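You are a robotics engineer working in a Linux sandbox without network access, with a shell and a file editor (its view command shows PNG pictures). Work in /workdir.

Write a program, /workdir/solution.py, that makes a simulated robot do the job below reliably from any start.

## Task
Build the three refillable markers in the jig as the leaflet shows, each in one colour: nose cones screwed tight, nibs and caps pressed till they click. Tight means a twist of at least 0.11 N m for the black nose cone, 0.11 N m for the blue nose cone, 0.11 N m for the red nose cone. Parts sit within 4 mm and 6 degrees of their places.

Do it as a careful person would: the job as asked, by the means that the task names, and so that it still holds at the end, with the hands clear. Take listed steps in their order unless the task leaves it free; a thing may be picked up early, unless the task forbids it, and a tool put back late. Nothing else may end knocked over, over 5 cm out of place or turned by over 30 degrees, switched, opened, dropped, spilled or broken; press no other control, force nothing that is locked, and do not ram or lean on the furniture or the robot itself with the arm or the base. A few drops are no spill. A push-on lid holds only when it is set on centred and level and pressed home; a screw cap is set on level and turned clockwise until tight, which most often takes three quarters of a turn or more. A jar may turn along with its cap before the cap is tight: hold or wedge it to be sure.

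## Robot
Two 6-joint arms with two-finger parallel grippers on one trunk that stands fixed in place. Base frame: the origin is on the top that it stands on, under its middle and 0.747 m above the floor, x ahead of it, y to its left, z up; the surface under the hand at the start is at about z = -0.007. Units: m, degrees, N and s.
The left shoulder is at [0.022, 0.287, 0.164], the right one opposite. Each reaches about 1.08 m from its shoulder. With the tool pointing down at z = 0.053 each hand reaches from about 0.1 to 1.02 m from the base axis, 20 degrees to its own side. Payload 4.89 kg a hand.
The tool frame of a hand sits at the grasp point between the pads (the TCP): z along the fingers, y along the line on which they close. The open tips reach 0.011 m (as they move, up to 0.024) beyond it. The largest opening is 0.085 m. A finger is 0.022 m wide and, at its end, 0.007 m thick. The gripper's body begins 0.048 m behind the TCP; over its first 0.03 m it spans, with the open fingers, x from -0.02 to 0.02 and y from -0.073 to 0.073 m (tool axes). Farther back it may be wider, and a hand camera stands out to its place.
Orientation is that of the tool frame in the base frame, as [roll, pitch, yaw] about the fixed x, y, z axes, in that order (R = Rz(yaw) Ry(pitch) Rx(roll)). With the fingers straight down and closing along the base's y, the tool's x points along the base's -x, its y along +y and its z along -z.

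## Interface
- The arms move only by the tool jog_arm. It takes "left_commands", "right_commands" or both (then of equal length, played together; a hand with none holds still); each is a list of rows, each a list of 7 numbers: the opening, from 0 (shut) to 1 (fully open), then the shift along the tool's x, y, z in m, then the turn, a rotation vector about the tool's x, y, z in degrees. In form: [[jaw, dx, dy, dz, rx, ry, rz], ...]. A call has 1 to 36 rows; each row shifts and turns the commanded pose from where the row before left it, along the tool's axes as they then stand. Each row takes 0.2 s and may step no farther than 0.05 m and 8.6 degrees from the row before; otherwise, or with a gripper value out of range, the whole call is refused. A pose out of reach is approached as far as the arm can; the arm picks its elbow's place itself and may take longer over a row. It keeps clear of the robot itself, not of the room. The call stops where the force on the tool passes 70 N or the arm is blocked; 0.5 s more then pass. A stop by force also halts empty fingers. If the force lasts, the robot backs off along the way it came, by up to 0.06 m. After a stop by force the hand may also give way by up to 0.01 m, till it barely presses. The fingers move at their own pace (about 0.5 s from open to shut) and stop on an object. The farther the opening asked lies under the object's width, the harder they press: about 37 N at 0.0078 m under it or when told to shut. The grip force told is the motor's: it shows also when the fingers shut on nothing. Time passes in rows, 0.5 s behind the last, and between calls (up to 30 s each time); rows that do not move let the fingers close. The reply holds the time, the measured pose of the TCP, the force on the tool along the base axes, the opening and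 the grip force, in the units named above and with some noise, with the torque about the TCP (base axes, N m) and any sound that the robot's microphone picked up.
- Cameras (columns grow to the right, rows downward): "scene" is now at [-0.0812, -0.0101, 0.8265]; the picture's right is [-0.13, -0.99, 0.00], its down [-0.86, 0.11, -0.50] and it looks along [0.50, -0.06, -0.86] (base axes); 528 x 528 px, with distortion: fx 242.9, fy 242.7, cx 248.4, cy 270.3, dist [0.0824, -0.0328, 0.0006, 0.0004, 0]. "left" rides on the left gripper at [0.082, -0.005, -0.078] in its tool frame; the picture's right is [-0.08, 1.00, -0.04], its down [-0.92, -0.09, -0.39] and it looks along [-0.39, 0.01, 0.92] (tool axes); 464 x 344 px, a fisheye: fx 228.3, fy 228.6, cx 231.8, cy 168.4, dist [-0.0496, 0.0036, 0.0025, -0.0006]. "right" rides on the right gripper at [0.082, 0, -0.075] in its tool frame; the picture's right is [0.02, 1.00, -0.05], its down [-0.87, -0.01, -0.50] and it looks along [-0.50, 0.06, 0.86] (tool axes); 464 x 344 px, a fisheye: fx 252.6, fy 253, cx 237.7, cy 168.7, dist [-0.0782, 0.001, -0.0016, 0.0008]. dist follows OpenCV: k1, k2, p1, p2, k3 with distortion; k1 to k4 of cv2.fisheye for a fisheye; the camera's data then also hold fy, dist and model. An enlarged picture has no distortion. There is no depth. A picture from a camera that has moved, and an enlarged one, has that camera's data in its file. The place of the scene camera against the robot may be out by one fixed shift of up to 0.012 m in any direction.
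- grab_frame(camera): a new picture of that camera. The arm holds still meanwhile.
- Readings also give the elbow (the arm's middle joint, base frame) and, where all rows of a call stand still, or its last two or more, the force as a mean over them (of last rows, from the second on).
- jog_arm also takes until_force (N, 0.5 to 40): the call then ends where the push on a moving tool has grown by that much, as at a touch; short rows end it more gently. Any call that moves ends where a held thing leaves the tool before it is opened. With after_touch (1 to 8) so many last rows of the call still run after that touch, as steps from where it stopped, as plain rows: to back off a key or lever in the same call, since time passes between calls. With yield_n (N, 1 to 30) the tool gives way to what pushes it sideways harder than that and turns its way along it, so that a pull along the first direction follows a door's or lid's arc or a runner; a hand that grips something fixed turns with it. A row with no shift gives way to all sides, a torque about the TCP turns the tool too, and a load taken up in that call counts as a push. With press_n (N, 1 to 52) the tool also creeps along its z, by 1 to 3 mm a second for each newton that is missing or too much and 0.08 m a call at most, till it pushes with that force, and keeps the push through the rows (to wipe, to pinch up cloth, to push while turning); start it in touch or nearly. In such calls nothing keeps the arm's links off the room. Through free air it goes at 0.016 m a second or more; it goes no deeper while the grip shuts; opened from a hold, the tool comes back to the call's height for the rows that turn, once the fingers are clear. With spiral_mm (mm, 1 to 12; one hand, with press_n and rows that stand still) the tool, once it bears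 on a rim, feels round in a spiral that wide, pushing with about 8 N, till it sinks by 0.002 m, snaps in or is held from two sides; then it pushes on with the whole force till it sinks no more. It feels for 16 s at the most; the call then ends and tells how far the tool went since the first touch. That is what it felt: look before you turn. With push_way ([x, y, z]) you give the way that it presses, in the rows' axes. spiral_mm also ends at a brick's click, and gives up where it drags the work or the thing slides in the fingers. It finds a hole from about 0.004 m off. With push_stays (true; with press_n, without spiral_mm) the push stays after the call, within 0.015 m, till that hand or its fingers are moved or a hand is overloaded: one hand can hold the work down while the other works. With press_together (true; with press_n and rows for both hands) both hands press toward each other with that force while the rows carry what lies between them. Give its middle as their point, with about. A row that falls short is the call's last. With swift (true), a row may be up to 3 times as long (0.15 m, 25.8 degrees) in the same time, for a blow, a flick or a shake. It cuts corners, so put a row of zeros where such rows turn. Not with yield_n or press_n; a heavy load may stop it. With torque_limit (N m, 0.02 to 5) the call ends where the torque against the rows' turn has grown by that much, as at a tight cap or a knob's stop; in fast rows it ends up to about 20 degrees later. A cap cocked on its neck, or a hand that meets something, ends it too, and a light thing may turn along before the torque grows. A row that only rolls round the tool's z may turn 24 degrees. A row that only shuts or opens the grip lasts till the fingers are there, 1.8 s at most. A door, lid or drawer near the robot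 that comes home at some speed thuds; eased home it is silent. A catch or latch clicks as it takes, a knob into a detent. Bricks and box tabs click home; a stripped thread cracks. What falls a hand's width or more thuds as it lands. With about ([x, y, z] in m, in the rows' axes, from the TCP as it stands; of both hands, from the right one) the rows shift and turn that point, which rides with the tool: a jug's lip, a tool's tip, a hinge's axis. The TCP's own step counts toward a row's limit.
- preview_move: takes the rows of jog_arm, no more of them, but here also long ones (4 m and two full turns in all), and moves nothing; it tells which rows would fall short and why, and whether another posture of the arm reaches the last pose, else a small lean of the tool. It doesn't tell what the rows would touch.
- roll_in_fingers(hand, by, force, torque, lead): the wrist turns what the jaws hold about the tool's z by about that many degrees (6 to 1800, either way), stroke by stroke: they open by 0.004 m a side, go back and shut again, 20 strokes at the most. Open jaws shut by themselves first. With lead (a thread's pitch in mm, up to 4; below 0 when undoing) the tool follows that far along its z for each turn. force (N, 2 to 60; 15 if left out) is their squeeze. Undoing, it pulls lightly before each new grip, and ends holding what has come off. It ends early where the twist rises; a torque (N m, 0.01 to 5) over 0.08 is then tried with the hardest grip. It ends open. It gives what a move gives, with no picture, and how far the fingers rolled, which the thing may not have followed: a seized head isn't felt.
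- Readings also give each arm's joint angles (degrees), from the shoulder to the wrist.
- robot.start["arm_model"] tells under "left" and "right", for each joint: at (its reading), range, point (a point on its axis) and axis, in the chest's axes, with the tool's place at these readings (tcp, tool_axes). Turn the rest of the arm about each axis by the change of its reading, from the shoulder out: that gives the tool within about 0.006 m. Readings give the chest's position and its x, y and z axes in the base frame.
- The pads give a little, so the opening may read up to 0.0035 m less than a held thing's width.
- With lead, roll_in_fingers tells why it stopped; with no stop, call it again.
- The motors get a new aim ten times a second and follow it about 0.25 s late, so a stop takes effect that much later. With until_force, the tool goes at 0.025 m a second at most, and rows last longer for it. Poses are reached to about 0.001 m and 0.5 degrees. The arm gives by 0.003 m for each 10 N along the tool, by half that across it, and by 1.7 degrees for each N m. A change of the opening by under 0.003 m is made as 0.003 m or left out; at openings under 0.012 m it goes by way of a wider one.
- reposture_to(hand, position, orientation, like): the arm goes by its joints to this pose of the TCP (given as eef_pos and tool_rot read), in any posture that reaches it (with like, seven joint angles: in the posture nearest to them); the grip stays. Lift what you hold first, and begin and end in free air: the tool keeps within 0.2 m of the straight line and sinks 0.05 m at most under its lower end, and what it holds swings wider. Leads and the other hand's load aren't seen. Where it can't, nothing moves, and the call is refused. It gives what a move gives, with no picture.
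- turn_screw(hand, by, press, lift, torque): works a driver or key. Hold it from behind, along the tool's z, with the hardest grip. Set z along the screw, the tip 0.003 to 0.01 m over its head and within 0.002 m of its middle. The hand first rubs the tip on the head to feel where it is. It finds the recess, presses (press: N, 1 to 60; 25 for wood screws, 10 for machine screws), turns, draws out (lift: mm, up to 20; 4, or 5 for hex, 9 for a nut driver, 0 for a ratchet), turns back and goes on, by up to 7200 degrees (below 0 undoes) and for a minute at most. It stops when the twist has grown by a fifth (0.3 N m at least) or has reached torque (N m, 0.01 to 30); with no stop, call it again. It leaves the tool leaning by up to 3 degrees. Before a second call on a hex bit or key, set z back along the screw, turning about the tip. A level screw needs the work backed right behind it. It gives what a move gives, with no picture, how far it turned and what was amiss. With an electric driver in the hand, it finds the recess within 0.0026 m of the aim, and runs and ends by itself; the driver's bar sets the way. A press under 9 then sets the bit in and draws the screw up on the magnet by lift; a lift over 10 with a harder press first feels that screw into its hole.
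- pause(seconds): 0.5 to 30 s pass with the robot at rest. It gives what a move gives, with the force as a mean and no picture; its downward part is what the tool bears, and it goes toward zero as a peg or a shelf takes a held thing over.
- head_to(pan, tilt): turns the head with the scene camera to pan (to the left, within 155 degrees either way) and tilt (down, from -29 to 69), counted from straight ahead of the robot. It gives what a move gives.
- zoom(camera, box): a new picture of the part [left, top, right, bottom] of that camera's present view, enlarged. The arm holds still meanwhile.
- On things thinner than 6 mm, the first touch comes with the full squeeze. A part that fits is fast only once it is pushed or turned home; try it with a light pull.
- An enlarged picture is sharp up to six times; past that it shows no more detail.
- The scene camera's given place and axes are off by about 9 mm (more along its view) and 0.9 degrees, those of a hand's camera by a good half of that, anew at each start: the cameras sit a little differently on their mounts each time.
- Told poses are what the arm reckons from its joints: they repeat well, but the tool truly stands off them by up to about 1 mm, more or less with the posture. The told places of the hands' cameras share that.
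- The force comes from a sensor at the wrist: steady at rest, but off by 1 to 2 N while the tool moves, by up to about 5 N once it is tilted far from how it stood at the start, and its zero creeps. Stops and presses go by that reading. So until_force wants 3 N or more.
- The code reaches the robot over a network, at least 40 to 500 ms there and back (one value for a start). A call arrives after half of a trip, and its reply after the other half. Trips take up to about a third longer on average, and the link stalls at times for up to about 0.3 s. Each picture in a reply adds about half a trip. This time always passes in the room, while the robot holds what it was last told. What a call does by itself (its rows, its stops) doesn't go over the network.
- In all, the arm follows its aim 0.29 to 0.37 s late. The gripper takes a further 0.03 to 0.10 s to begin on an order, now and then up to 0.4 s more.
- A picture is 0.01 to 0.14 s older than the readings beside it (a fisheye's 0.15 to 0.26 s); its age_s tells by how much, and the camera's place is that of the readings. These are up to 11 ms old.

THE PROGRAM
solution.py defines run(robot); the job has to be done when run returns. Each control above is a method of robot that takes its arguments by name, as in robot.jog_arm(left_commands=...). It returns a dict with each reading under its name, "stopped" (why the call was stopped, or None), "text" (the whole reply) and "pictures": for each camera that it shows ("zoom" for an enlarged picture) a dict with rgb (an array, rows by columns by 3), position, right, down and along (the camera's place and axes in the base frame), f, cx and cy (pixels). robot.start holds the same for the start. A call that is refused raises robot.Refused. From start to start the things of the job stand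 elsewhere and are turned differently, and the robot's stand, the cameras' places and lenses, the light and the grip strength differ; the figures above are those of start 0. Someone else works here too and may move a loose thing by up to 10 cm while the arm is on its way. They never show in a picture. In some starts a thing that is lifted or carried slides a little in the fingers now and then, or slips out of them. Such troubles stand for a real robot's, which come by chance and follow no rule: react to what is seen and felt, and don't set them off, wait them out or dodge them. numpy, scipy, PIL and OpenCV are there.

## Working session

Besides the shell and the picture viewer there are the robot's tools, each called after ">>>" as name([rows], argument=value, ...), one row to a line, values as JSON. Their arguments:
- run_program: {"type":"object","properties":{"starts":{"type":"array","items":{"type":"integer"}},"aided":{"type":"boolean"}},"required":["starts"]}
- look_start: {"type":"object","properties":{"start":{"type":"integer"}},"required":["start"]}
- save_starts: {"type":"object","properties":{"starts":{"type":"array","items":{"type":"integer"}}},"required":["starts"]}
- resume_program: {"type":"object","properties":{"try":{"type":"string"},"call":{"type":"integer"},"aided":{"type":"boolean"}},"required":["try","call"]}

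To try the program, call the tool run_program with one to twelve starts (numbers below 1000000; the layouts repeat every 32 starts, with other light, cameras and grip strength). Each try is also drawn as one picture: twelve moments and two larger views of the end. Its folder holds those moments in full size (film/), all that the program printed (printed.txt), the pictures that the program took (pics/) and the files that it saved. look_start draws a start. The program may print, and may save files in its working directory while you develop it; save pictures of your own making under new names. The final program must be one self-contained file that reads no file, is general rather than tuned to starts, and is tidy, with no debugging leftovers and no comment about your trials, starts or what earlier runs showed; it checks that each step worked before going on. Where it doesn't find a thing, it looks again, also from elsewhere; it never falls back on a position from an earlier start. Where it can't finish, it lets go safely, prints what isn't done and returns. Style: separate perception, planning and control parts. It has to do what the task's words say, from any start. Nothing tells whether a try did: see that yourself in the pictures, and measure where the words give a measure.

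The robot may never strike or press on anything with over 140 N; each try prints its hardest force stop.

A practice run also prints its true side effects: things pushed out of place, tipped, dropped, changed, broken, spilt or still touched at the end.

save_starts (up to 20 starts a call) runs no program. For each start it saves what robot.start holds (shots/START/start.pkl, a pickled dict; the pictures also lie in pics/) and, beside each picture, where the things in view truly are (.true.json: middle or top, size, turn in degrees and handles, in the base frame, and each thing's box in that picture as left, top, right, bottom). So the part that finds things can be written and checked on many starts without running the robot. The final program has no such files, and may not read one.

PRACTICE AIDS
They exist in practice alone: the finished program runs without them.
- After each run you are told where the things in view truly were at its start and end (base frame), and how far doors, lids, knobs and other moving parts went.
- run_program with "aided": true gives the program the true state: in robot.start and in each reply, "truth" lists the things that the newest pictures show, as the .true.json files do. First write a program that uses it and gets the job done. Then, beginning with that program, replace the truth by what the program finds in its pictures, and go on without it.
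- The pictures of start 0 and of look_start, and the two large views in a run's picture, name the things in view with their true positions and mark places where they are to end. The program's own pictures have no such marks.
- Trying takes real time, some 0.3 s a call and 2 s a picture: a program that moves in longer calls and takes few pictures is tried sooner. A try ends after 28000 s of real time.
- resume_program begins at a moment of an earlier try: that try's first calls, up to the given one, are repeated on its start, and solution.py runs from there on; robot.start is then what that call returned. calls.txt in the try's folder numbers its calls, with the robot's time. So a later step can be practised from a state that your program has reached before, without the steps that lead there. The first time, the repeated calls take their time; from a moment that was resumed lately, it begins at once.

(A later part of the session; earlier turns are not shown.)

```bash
        return assess(last, pictures, freedom(0.001, 1), bench.board, hiders + solids_of(below))[0] > 0.08
''')
s=open('src/b2_fit.py').read()
s=s.replace('''def calibrate(sightings''','''def sighting(picture, dots, fix):
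    return picture.corrected(np.linalg.inv(fix)), {dot.colour: picture.project(dot.foot) for dot in dots}


def calibrate(sightings''')
open('src/b2_fit.py','w').write(s)
s=open('src/b3_search.py').read()
s+='''

def fit_held(part, picture, tool, board, solids):
    """How a part sits between the fingers, along which it may have slid: (score, part)."""
    firm, slid = (assess(part, [picture], freedom((shift, 0.0003, shift), (0.3, degrees, 0.3), tool[:3, :3]), board, solids, reach)
                  for shift, degrees, reach in ((0.0003, 0.3, 0.001), (0.004, 6, 0.005)))
    return slid if slid[0] > firm[0] + 0.08 else firm
'''
open('src/b3_search.py','w').write(s)
s=open('src/c2_plans.py').read()
s=s.replace('''def plan_view(''','''def apart(ways, taken):
    """The cost of looking from directions that are close to one already taken."""
    return np.clip(50 - angle_between(ways, taken), 0, None) / 15


def plan_view(''')
open('src/c2_plans.py','w').write(s)

open('src/e2_builder.py','w').write('''

TOUCH = 4  # newtons that tell a touch
TIGHT = 0.16  # newton metres to which a nose cone is turned: what is asked, with room for the sensor's error
TRIES = 7  # for each part


class Builder:
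    """Builds the markers step by step, and checks each part before it goes on."""

    def __init__(self, robot):
        self.cell = Cell(robot)
        self.bench, self.scout = self.cell.bench, Scout(self.cell)
        self.troubles = (Trouble, robot.Refused)
        self.done = set()  # the names of the parts that are home

    def build(self):
        self.cell.clear_the_view()
        self.scout.survey()
        colours = list(self.bench.jig.colours)
        for kind in STEPS:
            for colour in colours * TRIES:
                if f"{colour} {kind}" not in self.done:
                    try:
                        self.add(kind, colour)
                    except self.troubles as trouble:
                        print(f"{colour} {kind}: {trouble}")
            colours = [colour for colour in colours if f"{colour} {kind}" in self.done]

    def finish(self):
        """Takes the hands clear of the work, and tells what is left to do."""
        for arm in sorted(self.cell.arms.values(), key=self.cell.parked):
            try:
                self.cell.park(arm)
            except self.troubles:
                arm.rise(0.1)
        missing = [f"{colour} {kind}" for kind in STEPS for colour in COLOURS if f"{colour} {kind}" not in self.done]
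        print("Not done: " + ", ".join(missing) if missing else "All three markers are built.")

    def add(self, kind, colour):
        if kind in [part.kind for part in self.bench.markers[colour]]:
            self.check_marker(colour)
        else:
            self.bring(kind, colour)
        part = self.bench.markers[colour][-1]
        if kind == "cone":
            self.screw(part)
        elif kind != "barrel" and part.name not in self.clicked:
            self.press(part)
        self.bench.markers[colour][-1] = self.bench.in_marker(kind, colour, STEPS[kind].seat)
        self.check_marker(colour)
        self.done.add(part.name)

    def check_marker(self, colour):
        if not self.scout.see_marker(colour):
            part = self.bench.markers[colour].pop()
            self.scout.lose(part.name, part.centre)
            raise Trouble("it is not on its marker")

    def best_plan(self, part, planner, *more, without=()):
        """The better of both arms' plans for a part: (cost, arm, grasp)."""
        best = (np.inf, None, None)
        for arm in self.cell.arms.values():
            parked = self.cell.parked(arm)
            start = arm.model.posture(pose(part.centre + UP * 0.1, tool_axes(0)))[0] if parked else arm.posture
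            grasp = planner(self.cell.space(arm, [part.name, *without]), self.bench, part, start, *more)
            if grasp and grasp.cost + 0.7 * parked < best[0]:
                best = (grasp.cost + 0.7 * parked, arm, grasp)
        return best

    def bring(self, kind, colour):
        """Puts a loose part on its marker; if it lies badly for that, it is first laid down in a better place."""
        for moves in range(3):
            part, pictures = self.scout.find(kind, colour)
            cost, arm, grasp = self.best_plan(part, plan_building)
            if cost > 3.5 + 2 * moves:
                judge = lambda laid: self.best_plan(laid, plan_building)[0]
                moving = self.best_plan(part, plan_moving, judge)
                if min(cost, moving[0]) == np.inf:
                    moving = self.best_plan(part, plan_moving, judge, without=["cloth"])
                cost, arm, grasp = moving if moving[0] < cost else (cost, arm, grasp)
            if grasp is None:
                self.make_room(part)
                continue
            self.carry(arm, grasp, part, pictures)
            if grasp.lay_at is None:
                return
        raise Trouble("the fingers cannot get at it")

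    def make_room(self, part):
        """Moves the nearest other part away from one that the fingers cannot get at."""
        gap = lambda other: gap_to(other.solids(), part.surface())
        others = [other for other in self.bench.loose.values() if other.name != part.name and gap(other) < 0.03]
        for other in sorted(others, key=gap):
            other, pictures = self.scout.find(other.kind, other.colour)
            _, arm, grasp = self.best_plan(other, plan_moving, lambda laid: 0)
            if grasp is not None:
                return self.carry(arm, grasp, other, pictures)
        raise Trouble("the fingers cannot get at it")

    def carry(self, arm, grasp, part, pictures):
        """Takes a part to where the grasp is meant for. If that fails, it goes back to where it was."""
        grasp = self.reach(arm, grasp, part, pictures)
        try:
            self.lift(arm, grasp, self.bench.loose[part.name])
            if grasp.lay_at is None:
                self.insert(arm)
            else:
                self.lay_down(arm, grasp.lay_at, grasp.opening)
        finally:
            if arm.held is not None:
                self.take_back(arm, grasp)

    def reach(self, arm, grasp, part, pictures):
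        """Sets the open fingers round a part; returns the grasp as the last look has corrected it."""
        self.cell.go(arm, shifted(grasp.tool, UP * HOVER), grasp.opening)
        motion = self.scout.confirm(arm, part, pictures)
        self.bench.loose[part.name], tool = part.moved(motion), motion @ grasp.tool
        arm.settle(shifted(tool, UP * (HOVER - 0.005)))
        arm.lower(HOVER - 0.005, TOUCH, 0.0025)
        if arm.tool[2, 3] > tool[2, 3] + 0.002:
            arm.rise(HOVER)
            raise Trouble("the fingers met something on their way down")
        arm.settle(shifted(tool, UP * max(arm.tool[2, 3] - tool[2, 3] - 0.0007, 0)))
        return replace(grasp, tool=tool)

    def lift(self, arm, grasp, part):
        """Grips a part, gently if it is a thin cap, and lifts it clear."""
        arm.set_fingers(grasp.width - (0.005 if part.kind == "cap" else 0.012))
        if not arm.squeezes or not -0.005 < arm.width - grasp.width < 0.002:
            arm.set_fingers(grasp.opening)
            arm.rise(HOVER)
            raise Trouble("the fingers did not get it")
        held = part.moved(np.linalg.inv(arm.tool))
        by_ends = abs(held.axis[1]) > 0.7
        arm.held = held.placed(held.centre * [1, 0, 1], held.axis if by_ends else unit(held.axis * [1, 0, 1]))
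        del self.bench.loose[part.name]
        arm.rise(HOVER + 0.01 * (part.kind == "cartridge"))

    def let_go(self, arm, opening):
        """Opens the fingers and takes them up past the part; returns the part as it was left."""
        part, arm.held = arm.held.moved(arm.tool), None
        arm.set_fingers(opening)
        lowest = apply(arm.tool, hand_balls(round(opening * 1000))[0][:, :3])[:, 2].min()
        arm.rise(part.surface()[:, 2].max() + 0.012 - lowest)
        return part

    def lay_down(self, arm, tool, opening):
        rise = HOVER + 0.01 * (arm.held.kind == "cartridge")
        self.cell.go(arm, shifted(tool, UP * rise))
        arm.settle(shifted(tool, UP * rise))
        arm.lower(rise + 0.001, TOUCH)
        part = self.let_go(arm, opening)
        self.bench.loose[part.name] = part

    def take_back(self, arm, grasp):
        """Lays the held part down where it came from, or failing that right below; notes it as lost if it fell."""
        try:
            if arm.squeezes:
                self.lay_down(arm, grasp.tool, grasp.opening)
        finally:
            if arm.held is not None and arm.squeezes:
                while arm.tool[2, 3] > self.bench.board.table and not arm.lower(0.07, TOUCH):
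                    continue
                part = self.let_go(arm, grasp.opening)
                self.bench.loose[part.name] = part
            elif arm.held is not None:
                self.scout.lose(arm.held.name, arm.held.moved(arm.tool).centre)
                arm.held = None

    def line_up(self, arm):
        """Takes the held part to just above its marker, after a look at both; returns the tool's pose at the entry."""
        cell, bench, held = self.cell, self.bench, arm.held
        cost, entry = plan_setting(cell.space(arm), bench, held, arm.posture)
        parts, points = self.scout.landmarks(held.colour)
        tools, costs = waiting_poses(entry)
        _, tool = plan_view(cell.space(arm), arm.camera.mount, arm.model.posture(entry), tools, costs, points,
                            bench.hiders(parts), 0.004)
        if cost == np.inf or tool is None:
            raise Trouble("there is no room at the marker")
        cell.go(arm, tool)
        self.scout.see_target(arm, held.colour)
        self.scout.see_held(arm)
        entry = brought_to(entry, arm.held, bench.in_marker(held.kind, held.colour, STEPS[held.kind].entry))
        cell.go(arm, shifted(entry, UP * 0.012))
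        arm.settle(shifted(entry, UP * 0.005))
        return entry

    def insert(self, arm):
        """Puts the held part in or on its marker, as far as it goes in the fingers, and lets go."""
        kind, colour, step = arm.held.kind, arm.held.colour, STEPS[arm.held.kind]
        opening, clicks = 2 * arm.held.radius + 0.01, arm.clicks
        above = lambda height: arm.held.moved(arm.tool).foot[2] - self.bench.in_marker(kind, colour, height).foot[2]
        entry = self.line_up(arm)
        lowest = entry[2, 3] - free_depth(replace(self.cell.space(arm), opening=opening), entry, above(step.seat))
        if arm.lower(min(above(step.caught) + 0.004, arm.tool[2, 3] - lowest), TOUCH, 0.0015) and above(step.caught) > 0:
            arm.bear_down(10, 5, spiral_mm=4)
        if above(step.caught) > 0:
            arm.rise(0.015 - above(step.entry))
            raise Trouble("it did not go in")
        arm.lower(arm.tool[2, 3] - lowest, 16 if kind in ("cartridge", "nib") else TOUCH, 0.001)
        if arm.clicks > clicks:
            self.clicked.add(arm.held.name)
        self.bench.markers[colour].append(self.let_go(arm, opening))

    def press(self, part):
        """Presses a part home with the shut finger tips, no harder than it takes."""
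        arm, tool = self.plan_over(part, part.top[2] + tip_reach(0), np.arange(-150, 151, 15), False)
        tool = shifted(tool, tool[:3, 1] * 0.0035 * (part.kind == "nib"))
        self.cell.go(arm, shifted(tool, UP * 0.015), 0.0)
        arm.settle(shifted(tool, UP * 0.008))
        home = self.bench.in_marker(part.kind, part.colour, STEPS[part.kind].seat).top[2] + tip_reach(0)
        free_force, clicks = arm.force, arm.clicks
        for force in (22, 38, 52):
            if force <= 40:
                met = arm.lower(arm.tool[2, 3] - home + force * GIVE + 0.003, force, 0.001)
            else:
                arm.bear_down(force, 10)
            arm.unload(free_force)
            seated = abs(arm.tool[2, 3] - home) < 0.002
            if arm.clicks > clicks or seated and force > 30 and part.kind == "cartridge":
                break
        self.bench.markers[part.colour][-1] = replace(part, foot=part.foot + part.axis * (arm.tool[2, 3] - tool[2, 3]))
        arm.rise(0.02)
        if arm.clicks == clicks and not seated:
            raise Trouble("it did not go home")

    def plan_over(self, part, height, rolls, all_rolls):
        """The arm and the pose with which the fingers point down at a part in the jig, with one of the wrist's rolls."""
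        for arm in self.scout.arms_for(part.top):
            tools = arm.model.solve([(*part.top[:2], height, 0, 0, roll) for roll in rolls])[0]
            costs = ease(replace(self.cell.space(arm, [part.name]), opening=0.03), tools, arm.posture, 0.03, 0.003)
            if (costs.max() if all_rolls else costs.min()) < np.inf:
                return arm, tools[0 if all_rolls else costs.argmin()]
        raise Trouble("there is no room over the marker")

    def screw(self, cone):
        """Turns a nose cone by its neck till it is tight. Pressing down wedges the barrel against the jig's floor."""
        shoulder, neck = cone.profile[5]
        grip_height = lambda part: part.at(shoulder)[2] + tip_reach(2 * neck) + 0.001
        home = grip_height(self.bench.in_marker("cone", cone.colour, STEPS["cone"].seat))
        arm, tool = self.plan_over(cone, grip_height(cone), np.arange(160, -161, -20), True)
        opening, snug, tight = 2 * neck + 0.012, False, False
        self.cell.go(arm, shifted(tool, UP * 0.025), opening)
        arm.settle(shifted(tool, UP * 0.02))
        free_force = arm.force
        arm.lower(0.02, TOUCH)
        try:
            for stroke in range(12):
                arm.settle(tool)
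                arm.set_fingers(0)
                if not abs(arm.width - 2 * neck) < 0.004:
                    raise Trouble("the fingers did not get its neck")
                slowly = snug or stroke >= 5
                force, degrees, limit = (35 if stroke < 7 else 50, 4, TIGHT) if slowly else (15, 20, 0.06)
                arm.bear_down(force, 5)
                rows = [(0, 0, 0, 0, 0, degrees)] * min(320 // degrees, ROWS_PER_CALL)
                stopped = "torque" in arm.jog(rows, press_n=force, torque_limit=limit)
                snug, tight = snug or stopped, slowly and stopped
                arm.unload(free_force)
                tool[2, 3] = arm.tool[2, 3]
                if tight:
                    break
                arm.set_fingers(opening)
                back = arm.posture[5] - 160
                count = int(abs(back) / 20) + 1
                arm.jog([(0, 0, -0.002, 0, 0, 0)] + [(0, 0, 0, 0, 0, back / count)] * count + [STILL] * 2)
        finally:
            arm.unload(free_force)
            arm.set_fingers(opening)
            arm.rise(0.03)
        if not tight or tool[2, 3] > home + 0.003:
            raise Trouble("it did not screw down tight")


def run(robot):
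    builder = Builder(robot)
    try:
        builder.build()
    except builder.troubles as trouble:
        print(f"Giving up: {trouble}")
    builder.finish()
'''.replace('''        self.done = set()  # the names of the parts that are home
''','''        self.clicked = set()  # the names of the parts that clicked home while still in the fingers
        self.done = set()  # the names of the parts that are home and checked
''').replace("met = arm.lower","arm.lower"))
s=open('src/c2_plans.py').read()
s=s.replace("points, hiders):","points, hiders, gap=0.012):").replace("costs[space.gap_at(tools) < 0.012]","costs[space.gap_at(tools) < gap]")
s+='''

def waiting_poses(entry):
    """Poses beside and above a marker's entry from which the camera may see past the held part, with their costs."""
    side = unit(entry[:3, 1] * [1, 1, 0])
    shifts = np.array([np.cross(UP, side) * ahead + side * aside + UP * up for ahead in (0, 0.035, -0.035, 0.065, -0.065)
                       for aside in (0, 0.04, -0.04) for up in (0.015, 0.035)])
    return np.array([shifted(entry, shift) for shift in shifts]), 8 * norm(shifts)


def free_depth(space, tool, most):
    """How far the fingers can go straight down from a pose without touching anything."""
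    depths = np.arange(0, most, 0.001)
    touching = space.finger_gap([shifted(tool, -UP * depth) for depth in depths]) < 0.0005
    return depths[max(touching.argmax() - 1, 0)] if touching.any() else most
'''
open('src/c2_plans.py','w').write(s)

open('dev/dbg.py','w').write('''

# ---- debugging wrapper
import pickle,time,builtins,sys,traceback,os
np.set_printoptions(precision=4,suppress=True,linewidth=250)
_LOG=open('log.txt','a',buffering=1); _G=dict(t=0,n=0,truth={},depth=0,recs=[],np=0)
_KN={'barrel':'barrel','cartridge':'ink cartridge','cone':'nose cone','nib':'felt nib','cap':'broad cap'}
def L(*a): builtins.print('%6.1f #%d'%(_G['t'],_G['n']),' '*_G['depth'],*a,file=_LOG)
def print(*a): builtins.print('%.0f'%_G['t'],*[str(x)[:110] for x in a]); L('PRINT',*a)
def _tr(p):
    t=_G['truth'].get(p.colour+' '+_KN.get(p.kind,''))
    return '' if t is None else 'err%s tilt%s'%(((p.centre-t['centre'])*1000).round(1),t.get('tilt'))
def _s(x):
    if isinstance(x,Part): return '<%s %s ax%s %s>'%(x.name,x.centre,x.axis.round(2),_tr(x))
    if isinstance(x,Arm): return x.hand
    if isinstance(x,Grasp): return '<G c%.1f m%.1f w%.0f %s>'%(x.cost,(x.opening-x.width)*500,x.width*1000,'MOVE' if x.lay_at is not None else '')
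    if isinstance(x,Picture): return 'pic%s'%_ID.get(id(x.rgb))
    if isinstance(x,np.ndarray): return str(x[:3,3]) if x.shape==(4,4) else (str(x) if x.size<7 else 'arr')
    if isinstance(x,(list,tuple)): return '['+' '.join(_s(y) for y in x[:4])+']'
    if isinstance(x,float): return '%.4g'%x
    return str(x) if isinstance(x,(str,int,bool,np.bool_,type(None))) else '.'
_ID={}
class _Spy:
    def __init__(s,r): s.r=r; s.start=r.start; s.Refused=r.Refused
    def __getattr__(s,n):
        def f(**k):
            x=getattr(s.r,n)(**k); _G['n']+=1; _G['t']=x.get('time_s',_G['t'])
            if n=='zoom': _G['truth']={t['name']:t for t in x.get('truth',[])}; _G['raw']=x['pictures']['zoom']['rgb']
            if n=='jog_arm':
                h='left' if 'left_commands' in k else 'right'; o={a:b for a,b in k.items() if 'commands' not in a and a!='push_way'}
                ex=[y[:130] for y in x['text'].split('\\n') if not y.startswith(('left_','right_','time_s','chest','head')) and 'joints allow' not in y]
                L('    jog',h[0],len(k[h+'_commands']),o or '',x[h+'_eef_pos'],x[h+'_joint angles'][6],'F',x[h+'_ft_force'],'M',x[h+'_ft_torque'][2],'w',x[h+'_gripper_width'],x[h+'_finger_force'],*ex)
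            x.pop('truth',None); return x
        return f
def _wrap(o,n,enter=True):
    f=getattr(o,n)
    def g(*a,**k):
        if enter: L('>',n,*[_s(x) for x in a[1:]])
        _G['depth']+=1; t=time.process_time()
        try: r=f(*a,**k)
        except Exception as e: _G['depth']-=1; L('!',n,repr(e)[:150]); raise
        _G['depth']-=1
        if r is not None or not enter: L('<',n,_s(r),'cpu%.1f'%(time.process_time()-t))
        return r
    setattr(o,n,g)
for _n in 'add reach lift insert let_go lay_down take_back press screw make_room'.split(): _wrap(Builder,_n)
for _n in 'survey calibrate_hand look_over inspect confirm see_held see_target see_marker'.split(): _wrap(Scout,_n)
_enl=Camera.enlarge
def _enlarge(s,carrier,point,radius,blockers):
    p=_enl(s,carrier,point,radius,blockers); _G['np']+=1; _ID[id(p.rgb)]=_G['np']; b=_G['b']
    fr=sys._getframe(1); names=[]
    while fr: names.append(fr.f_code.co_name); fr=fr.f_back
    tag=next((n for n in names if n in('inspect','confirm','see_held','see_target','see_marker','look_over','calibrate_hand','find_jig')),'?')
    pickle.dump(dict(n=_G['np'],call=_G['n'],tag=tag,cam=s.name,rgb=cv2.imencode('.png',_G['raw'])[1],frame=p.frame,f=p.f,middle=p.middle,carrier=carrier,truth=_G['truth'],point=point,state=_state(b)),_PK); _PK.flush()
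    L('    pic',_G['np'],tag,s.name,'d%.2f el%.0f'%(norm(p.place-point),90-angle_between(p.place-point,UP))); return p
Camera.enlarge=_enlarge; _PK=open('pics.pkl','wb')
def _state(b):
    P=lambda p:None if p is None else (p.kind,p.colour,p.scale,p.foot,p.axis); n=b.bench; S=lambda l:[vars(x) for x in l]
    return dict(arms={h:(a.tool,a.width,P(a.held),a.camera.fix,a.camera.told_mount,a.opening) for h,a in b.cell.arms.items()},jig=n.jig and vars(n.jig),board=n.board and vars(n.board),leaflet=S(n.leaflet),cloths=S(n.cloths),
      loose=[P(p) for p in n.loose.values()],markers={c:[P(p) for p in m] for c,m in n.markers.items()},done=set(b.done),job=_G.get('job'))
_add=Builder.add
def _add2(s,kind,colour): _G['job']=(kind,colour); pickle.dump(dict(tag='add',call=_G['n'],state=_state(s)),_PK); return _add(s,kind,colour)
Builder.add=_add2
def _spy_fn(n,fmt,callers):
    f=globals()[n]
    def g(*a,**k):
        r=f(*a,**k)
        if sys._getframe(1).f_code.co_name in callers: L('  ',n,fmt(r,*a))
        return r
    globals()[n]=g
_spy_fn('locate',lambda r,*a:_s(r),('inspect',)); _spy_fn('assess',lambda r,*a:_s(r),('confirm','see_marker')); _spy_fn('fit_held',lambda r,*a:_s(r)+' was '+_tr(a[0]),('see_held',))
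_spy_fn('fit_outlines',lambda r,*a:'%.2f n%d %s %s'%(r.match,r.count,((apply(r.motion,a[0][-1].top)-a[0][-1].top)*1000).round(1),_s(a[0][-1].moved(r.motion))),('confirm','see_marker','see_target'))
_spy_fn('best_set',lambda r,*a:' '.join('%s %.2f %s'%(p.name,next(s for s,q in a[0] if q is p),p.centre.round(3)) for p in r),('survey',))
_spy_fn('find_leaflet',lambda r,*a:_s(r),('place_leaflet',))
_init=Builder.__init__
def _init2(s,r): _init(s,r); _G['b']=s
Builder.__init__=_init2; _run=run
def run(robot):
    pickle.dump({k:v for k,v in robot.start.items()},open('start.pkl','wb')); T0=time.time()
    try: _run(_Spy(robot))
    except Exception: L(traceback.format_exc()); builtins.print(traceback.format_exc()[-700:])
    L('END real %.0f cpu %.0f'%(time.time()-T0,time.process_time()))
''')
E
cat src/*.py dev/dbg.py > solution.py; mkdir -p /tmp/w && cd /tmp/w && python3 -c "
import runpy; runpy.run_path('/workdir/solution.py'); print('ok')"; python3 -m pyflakes /workdir/solution.py 2>&1 | head; df -h /workdir | tail -1
```

```text
ok
python3.13: No module named pyflakes
/dev/vda        252G  2.2G   79G   3% /
```

>>> run_program(starts=[0,2,5,27], aided=true)

```text
start 0: the program ran to its end; ended at 14 s after 5 calls; force stops 0; side effects: none; picture: runs/029_start0/film.png
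truly, at the start (base frame, m): black barrel middle [0.204, 0.18, 0.021], turned 101.0 degrees; black ink cartridge middle [0.361, 0.148, 0.057], turned -127.0 degrees; blue barrel middle [0.192, 0.24, 0.021], turned 101.0 degrees; blue ink cartridge middle [0.349, 0.209, 0.057], turned 94.0 degrees; red barrel middle [0.216, 0.119, 0.021], turned 101.0 degrees; red ink cartridge middle [0.337, 0.269, 0.057], turned -143.0 degrees; black nose cone middle [0.238, -0.262, 0.016], turned -108.0 degrees; black felt nib middle [0.431, 0.001, 0.006], turned 74.0 degrees; black broad cap middle [0.467, -0.322, 0.015], turned 8.0 degrees; blue nose cone middle [0.317, -0.244, 0.016], turned 50.0 degrees; blue felt nib middle [0.368, -0.418, -0.002], turned 21.0 degrees; blue broad cap middle [0.33, -0.308, 0.015], turned -4.0 degrees; red nose cone middle [0.414, -0.236, 0.016], turned -148.0 degrees; red felt nib middle [0.568, -0.339, -0.002], turned -17.0 degrees; red broad cap middle [0.508, -0.166, 0.015], turned 46.0 degrees; refillable marker leaflet middle [0.552, 0.256, 0.126], turned -80.0 degrees
truly, at the end (base frame, m): black barrel middle [0.204, 0.18, 0.021], turned 101.0 degrees; black ink cartridge middle [0.361, 0.148, 0.057], turned -127.0 degrees; blue barrel middle [0.192, 0.24, 0.021], turned 101.0 degrees; blue ink cartridge middle [0.349, 0.209, 0.057], turned 94.0 degrees; red barrel middle [0.216, 0.119, 0.021], turned 101.0 degrees; red ink cartridge middle [0.337, 0.269, 0.057], turned -143.0 degrees; black nose cone middle [0.238, -0.262, 0.016], turned -108.0 degrees; black felt nib middle [0.431, 0.001, 0.006], turned 74.0 degrees; black broad cap middle [0.467, -0.322, 0.015], turned 8.0 degrees; blue nose cone middle [0.317, -0.244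, 0.016], turned 50.0 degrees; blue felt nib middle [0.368, -0.418, -0.002], turned 21.0 degrees; blue broad cap middle [0.33, -0.308, 0.015], turned -4.0 degrees; red nose cone middle [0.414, -0.236, 0.016], turned -148.0 degrees; red felt nib middle [0.568, -0.339, -0.002], turned -17.0 degrees; red broad cap middle [0.508, -0.166, 0.015], turned 46.0 degrees
ecent call last):
  File "solution.py", line 2090, in run
    try: _run(_Spy(robot))
         ~~~~^^^^^^^^^^^^^
  File "solution.py", line 2007, in run
    builder.build()
    ~~~~~~~~~~~~~^^
  File "solution.py", line 1747, in build
    self.scout.survey()
    ~~~~~~~~~~~~~~~~~^^
  File "solution.py", line 2050, in g
    try: r=f(*a,**k)
           ~^^^^^^^^
  File "solution.py", line 1599, in survey
    from_head = self.find_jig()
  File "solution.py", line 1551, in find_jig
    head = Camera(cell.robot, "scene", cell.robot.head_to(pan=-8, tilt=60)["pictures"]["scene"], still)
                                       ~~~~~~~~~~~~~~~~~~~~~~~~~~~~~~~~~~~~~~~~~~~~~~~^^^^^^^^^
KeyError: 'scene'

start 2: the program ran to its end; ended at 13 s after 5 calls; force stops 0; side effects: none; picture: runs/029_start2/film.png
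truly, at the start (base frame, m): black barrel middle [0.273, 0.23, 0.025], turned 93.0 degrees; black ink cartridge middle [0.42, 0.302, 0.062], turned 171.0 degrees; blue barrel middle [0.269, 0.293, 0.025], turned 93.0 degrees; blue ink cartridge middle [0.424, 0.239, 0.062], turned -75.0 degrees; red barrel middle [0.265, 0.357, 0.025], turned 93.0 degrees; red ink cartridge middle [0.416, 0.366, 0.062], turned 58.0 degrees; black nose cone middle [0.236, -0.164, 0.02], turned 100.0 degrees; black felt nib middle [0.373, -0.285, 0.01], turned 54.0 degrees; black broad cap middle [0.502, 0.097, 0.019], turned 33.0 degrees; blue nose cone middle [0.552, -0.062, 0.01], turned -39.0 degrees; blue felt nib middle [0.459, -0.028, 0.01], turned -23.0 degrees; blue broad cap middle [0.414, -0.095, 0.019], turned 19.0 degrees; red nose cone middle [0.47, 0.031, 0.02], turned -148.0 degrees; red felt nib middle [0.327, 0.011, 0.01], turned -47.0 degrees; red broad cap middle [0.232, -0.299, 0.019], turned 109.0 degrees; refillable marker leaflet middle [0.635, 0.252, 0.129], turned -86.0 degrees
truly, at the end (base frame, m): black barrel middle [0.273, 0.23, 0.025], turned 93.0 degrees; black ink cartridge middle [0.42, 0.302, 0.062], turned 171.0 degrees; blue barrel middle [0.269, 0.293, 0.025], turned 93.0 degrees; blue ink cartridge middle [0.424, 0.239, 0.062], turned -75.0 degrees; red barrel middle [0.265, 0.357, 0.025], turned 93.0 degrees; red ink cartridge middle [0.416, 0.366, 0.062], turned 58.0 degrees; black nose cone middle [0.236, -0.164, 0.02], turned 100.0 degrees; black felt nib middle [0.373, -0.285, 0.01], turned 54.0 degrees; black broad cap middle [0.502, 0.097, 0.019], turned 33.0 degrees; blue nose cone middle [0.552, -0.062, 0.01], turned -39.0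 degrees; blue felt nib middle [0.459, -0.028, 0.01], turned -23.0 degrees; blue broad cap middle [0.414, -0.095, 0.019], turned 19.0 degrees; red nose cone middle [0.47, 0.031, 0.02], turned -148.0 degrees; red felt nib middle [0.327, 0.011, 0.01], turned -47.0 degrees; red broad cap middle [0.232, -0.299, 0.019], turned 109.0 degrees
ecent call last):
  File "solution.py", line 2090, in run
    try: _run(_Spy(robot))
         ~~~~^^^^^^^^^^^^^
  File "solution.py", line 2007, in run
    builder.build()
    ~~~~~~~~~~~~~^^
  File "solution.py", line 1747, in build
    self.scout.survey()
    ~~~~~~~~~~~~~~~~~^^
  File "solution.py", line 2050, in g
    try: r=f(*a,**k)
           ~^^^^^^^^
  File "solution.py", line 1599, in survey
    from_head = self.find_jig()
  File "solution.py", line 1551, in find_jig
    head = Camera(cell.robot, "scene", cell.robot.head_to(pan=-8, tilt=60)["pictures"]["scene"], still)
                                       ~~~~~~~~~~~~~~~~~~~~~~~~~~~~~~~~~~~~~~~~~~~~~~~^^^^^^^^^
KeyError: 'scene'

start 5: the program ran to its end; ended at 12 s after 5 calls; force stops 0; side effects: none; picture: runs/029_start5/film.png
truly, at the start (base frame, m): black barrel middle [0.252, 0.224, 0.019], turned 90.0 degrees; black ink cartridge middle [0.401, 0.223, 0.055], turned 76.0 degrees; blue barrel middle [0.252, 0.286, 0.019], turned -90.0 degrees; blue ink cartridge middle [0.401, 0.285, 0.055], turned 113.0 degrees; red barrel middle [0.251, 0.161, 0.019], turned -90.0 degrees; red ink cartridge middle [0.4, 0.16, 0.055], turned -121.0 degrees; black nose cone middle [0.22, -0.376, 0.013], turned 155.0 degrees; black felt nib middle [0.22, 0.105, 0.004], turned -111.0 degrees; black broad cap middle [0.438, -0.09, 0.013], turned 153.0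 degrees; blue nose cone middle [0.281, -0.07, 0.013], turned -34.0 degrees; blue felt nib middle [0.437, -0.324, 0.004], turned -176.0 degrees; blue broad cap middle [0.269, -0.314, 0.013], turned -178.0 degrees; red nose cone middle [0.19, -0.215, 0.013], turned -175.0 degrees; red felt nib middle [0.408, -0.151, 0.004], turned 82.0 degrees; red broad cap middle [0.586, -0.253, 0.004], turned -3.0 degrees; refillable marker leaflet middle [0.608, 0.187, 0.123], turned -88.0 degrees
truly, at the end (base frame, m): black barrel middle [0.252, 0.224, 0.019], turned 90.0 degrees; black ink cartridge middle [0.401, 0.223, 0.055], turned 76.0 degrees; blue barrel middle [0.252, 0.286, 0.019], turned -90.0 degrees; blue ink cartridge middle [0.401, 0.285, 0.055], turned 113.0 degrees; red barrel middle [0.251, 0.161, 0.019], turned -90.0 degrees; red ink cartridge middle [0.4, 0.16, 0.055], turned -121.0 degrees; black nose cone middle [0.22, -0.376, 0.013], turned 155.0 degrees; black felt nib middle [0.22, 0.105, 0.004], turned -111.0 degrees; black broad cap middle [0.438, -0.09, 0.013], turned 153.0 degrees; blue nose cone middle [0.281, -0.07, 0.013], turned -34.0 degrees; blue broad cap middle [0.269, -0.314, 0.013], turned -178.0 degrees; red nose cone middle [0.19, -0.215, 0.013], turned -175.0 degrees; red felt nib middle [0.408, -0.151, 0.004], turned 82.0 degrees; red broad cap middle [0.586, -0.253, 0.004], turned -3.0 degrees
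ecent call last):
  File "solution.py", line 2090, in run
    try: _run(_Spy(robot))
         ~~~~^^^^^^^^^^^^^
  File "solution.py", line 2007, in run
    builder.build()
    ~~~~~~~~~~~~~^^
  File "solution.py", line 1747, in build
    self.scout.survey()
    ~~~~~~~~~~~~~~~~~^^
  File "solution.py", line 2050, in g
    try: r=f(*a,**k)
           ~^^^^^^^^
  File "solution.py", line 1599, in survey
    from_head = self.find_jig()
  File "solution.py", line 1551, in find_jig
    head = Camera(cell.robot, "scene", cell.robot.head_to(pan=-8, tilt=60)["pictures"]["scene"], still)
                                       ~~~~~~~~~~~~~~~~~~~~~~~~~~~~~~~~~~~~~~~~~~~~~~~^^^^^^^^^
KeyError: 'scene'

start 27: the program ran to its end; ended at 13 s after 5 calls; force stops 0; side effects: none; picture: runs/029_start27/film.png
truly, at the start (base frame, m): black barrel middle [0.222, 0.199, 0.019], turned -90.0 degrees; black ink cartridge middle [0.373, 0.323, 0.055], turned -161.0 degrees; blue barrel middle [0.223, 0.324, 0.019], turned 90.0 degrees; blue ink cartridge middle [0.372, 0.26, 0.055], turned 138.0 degrees; red barrel middle [0.223, 0.262, 0.019], turned -90.0 degrees; red ink cartridge middle [0.372, 0.198, 0.055], turned -138.0 degrees; black nose cone middle [0.245, -0.024, 0.014], turned -80.0 degrees; black felt nib middle [0.356, 0.161, 0.004], turned -37.0 degrees; black broad cap middle [0.264, -0.446, 0.005], turned -75.0 degrees; blue nose cone middle [0.24, 0.038, 0.014], turned 51.0 degrees; blue felt nib middle [0.134, -0.169, -0.005], turned 142.0 degrees; blue broad cap middle [0.255, -0.118, 0.013], turned 73.0 degrees; red nose cone middle [0.383, -0.243, 0.014], turned -127.0 degrees; red felt nib middle [0.249, -0.299, 0.004], turned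 -42.0 degrees; red broad cap middle [0.451, -0.057, 0.013], turned 55.0 degrees; refillable marker leaflet middle [0.573, 0.225, 0.123], turned -90.0 degrees
truly, at the end (base frame, m): black barrel middle [0.222, 0.199, 0.019], turned -90.0 degrees; black ink cartridge middle [0.373, 0.323, 0.055], turned -161.0 degrees; blue barrel middle [0.223, 0.324, 0.019], turned 90.0 degrees; blue ink cartridge middle [0.372, 0.26, 0.055], turned 138.0 degrees; red barrel middle [0.223, 0.262, 0.019], turned -90.0 degrees; red ink cartridge middle [0.372, 0.198, 0.055], turned -138.0 degrees; black nose cone middle [0.245, -0.024, 0.014], turned -80.0 degrees; black felt nib middle [0.356, 0.161, 0.004], turned -37.0 degrees; black broad cap middle [0.264, -0.446, 0.005], turned -75.0 degrees; blue nose cone middle [0.24, 0.038, 0.014], turned 51.0 degrees; blue felt nib middle [0.134, -0.169, -0.005], turned 142.0 degrees; blue broad cap middle [0.255, -0.118, 0.013], turned 73.0 degrees; red nose cone middle [0.383, -0.243, 0.014], turned -127.0 degrees; red felt nib middle [0.249, -0.299, 0.004], turned -42.0 degrees; red broad cap middle [0.451, -0.057, 0.013], turned 55.0 degrees
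ecent call last):
  File "solution.py", line 2090, in run
    try: _run(_Spy(robot))
         ~~~~^^^^^^^^^^^^^
  File "solution.py", line 2007, in run
    builder.build()
    ~~~~~~~~~~~~~^^
  File "solution.py", line 1747, in build
    self.scout.survey()
    ~~~~~~~~~~~~~~~~~^^
  File "solution.py", line 2050, in g
    try: r=f(*a,**k)
           ~^^^^^^^^
  File "solution.py", line 1599, in survey
    from_head = self.find_jig()
  File "solution.py", line 1551, in find_jig
    head = Camera(cell.robot, "scene", cell.robot.head_to(pan=-8, tilt=60)["pictures"]["scene"], still)
                                       ~~~~~~~~~~~~~~~~~~~~~~~~~~~~~~~~~~~~~~~~~~~~~~~^^^^^^^^^
KeyError: 'scene'
```

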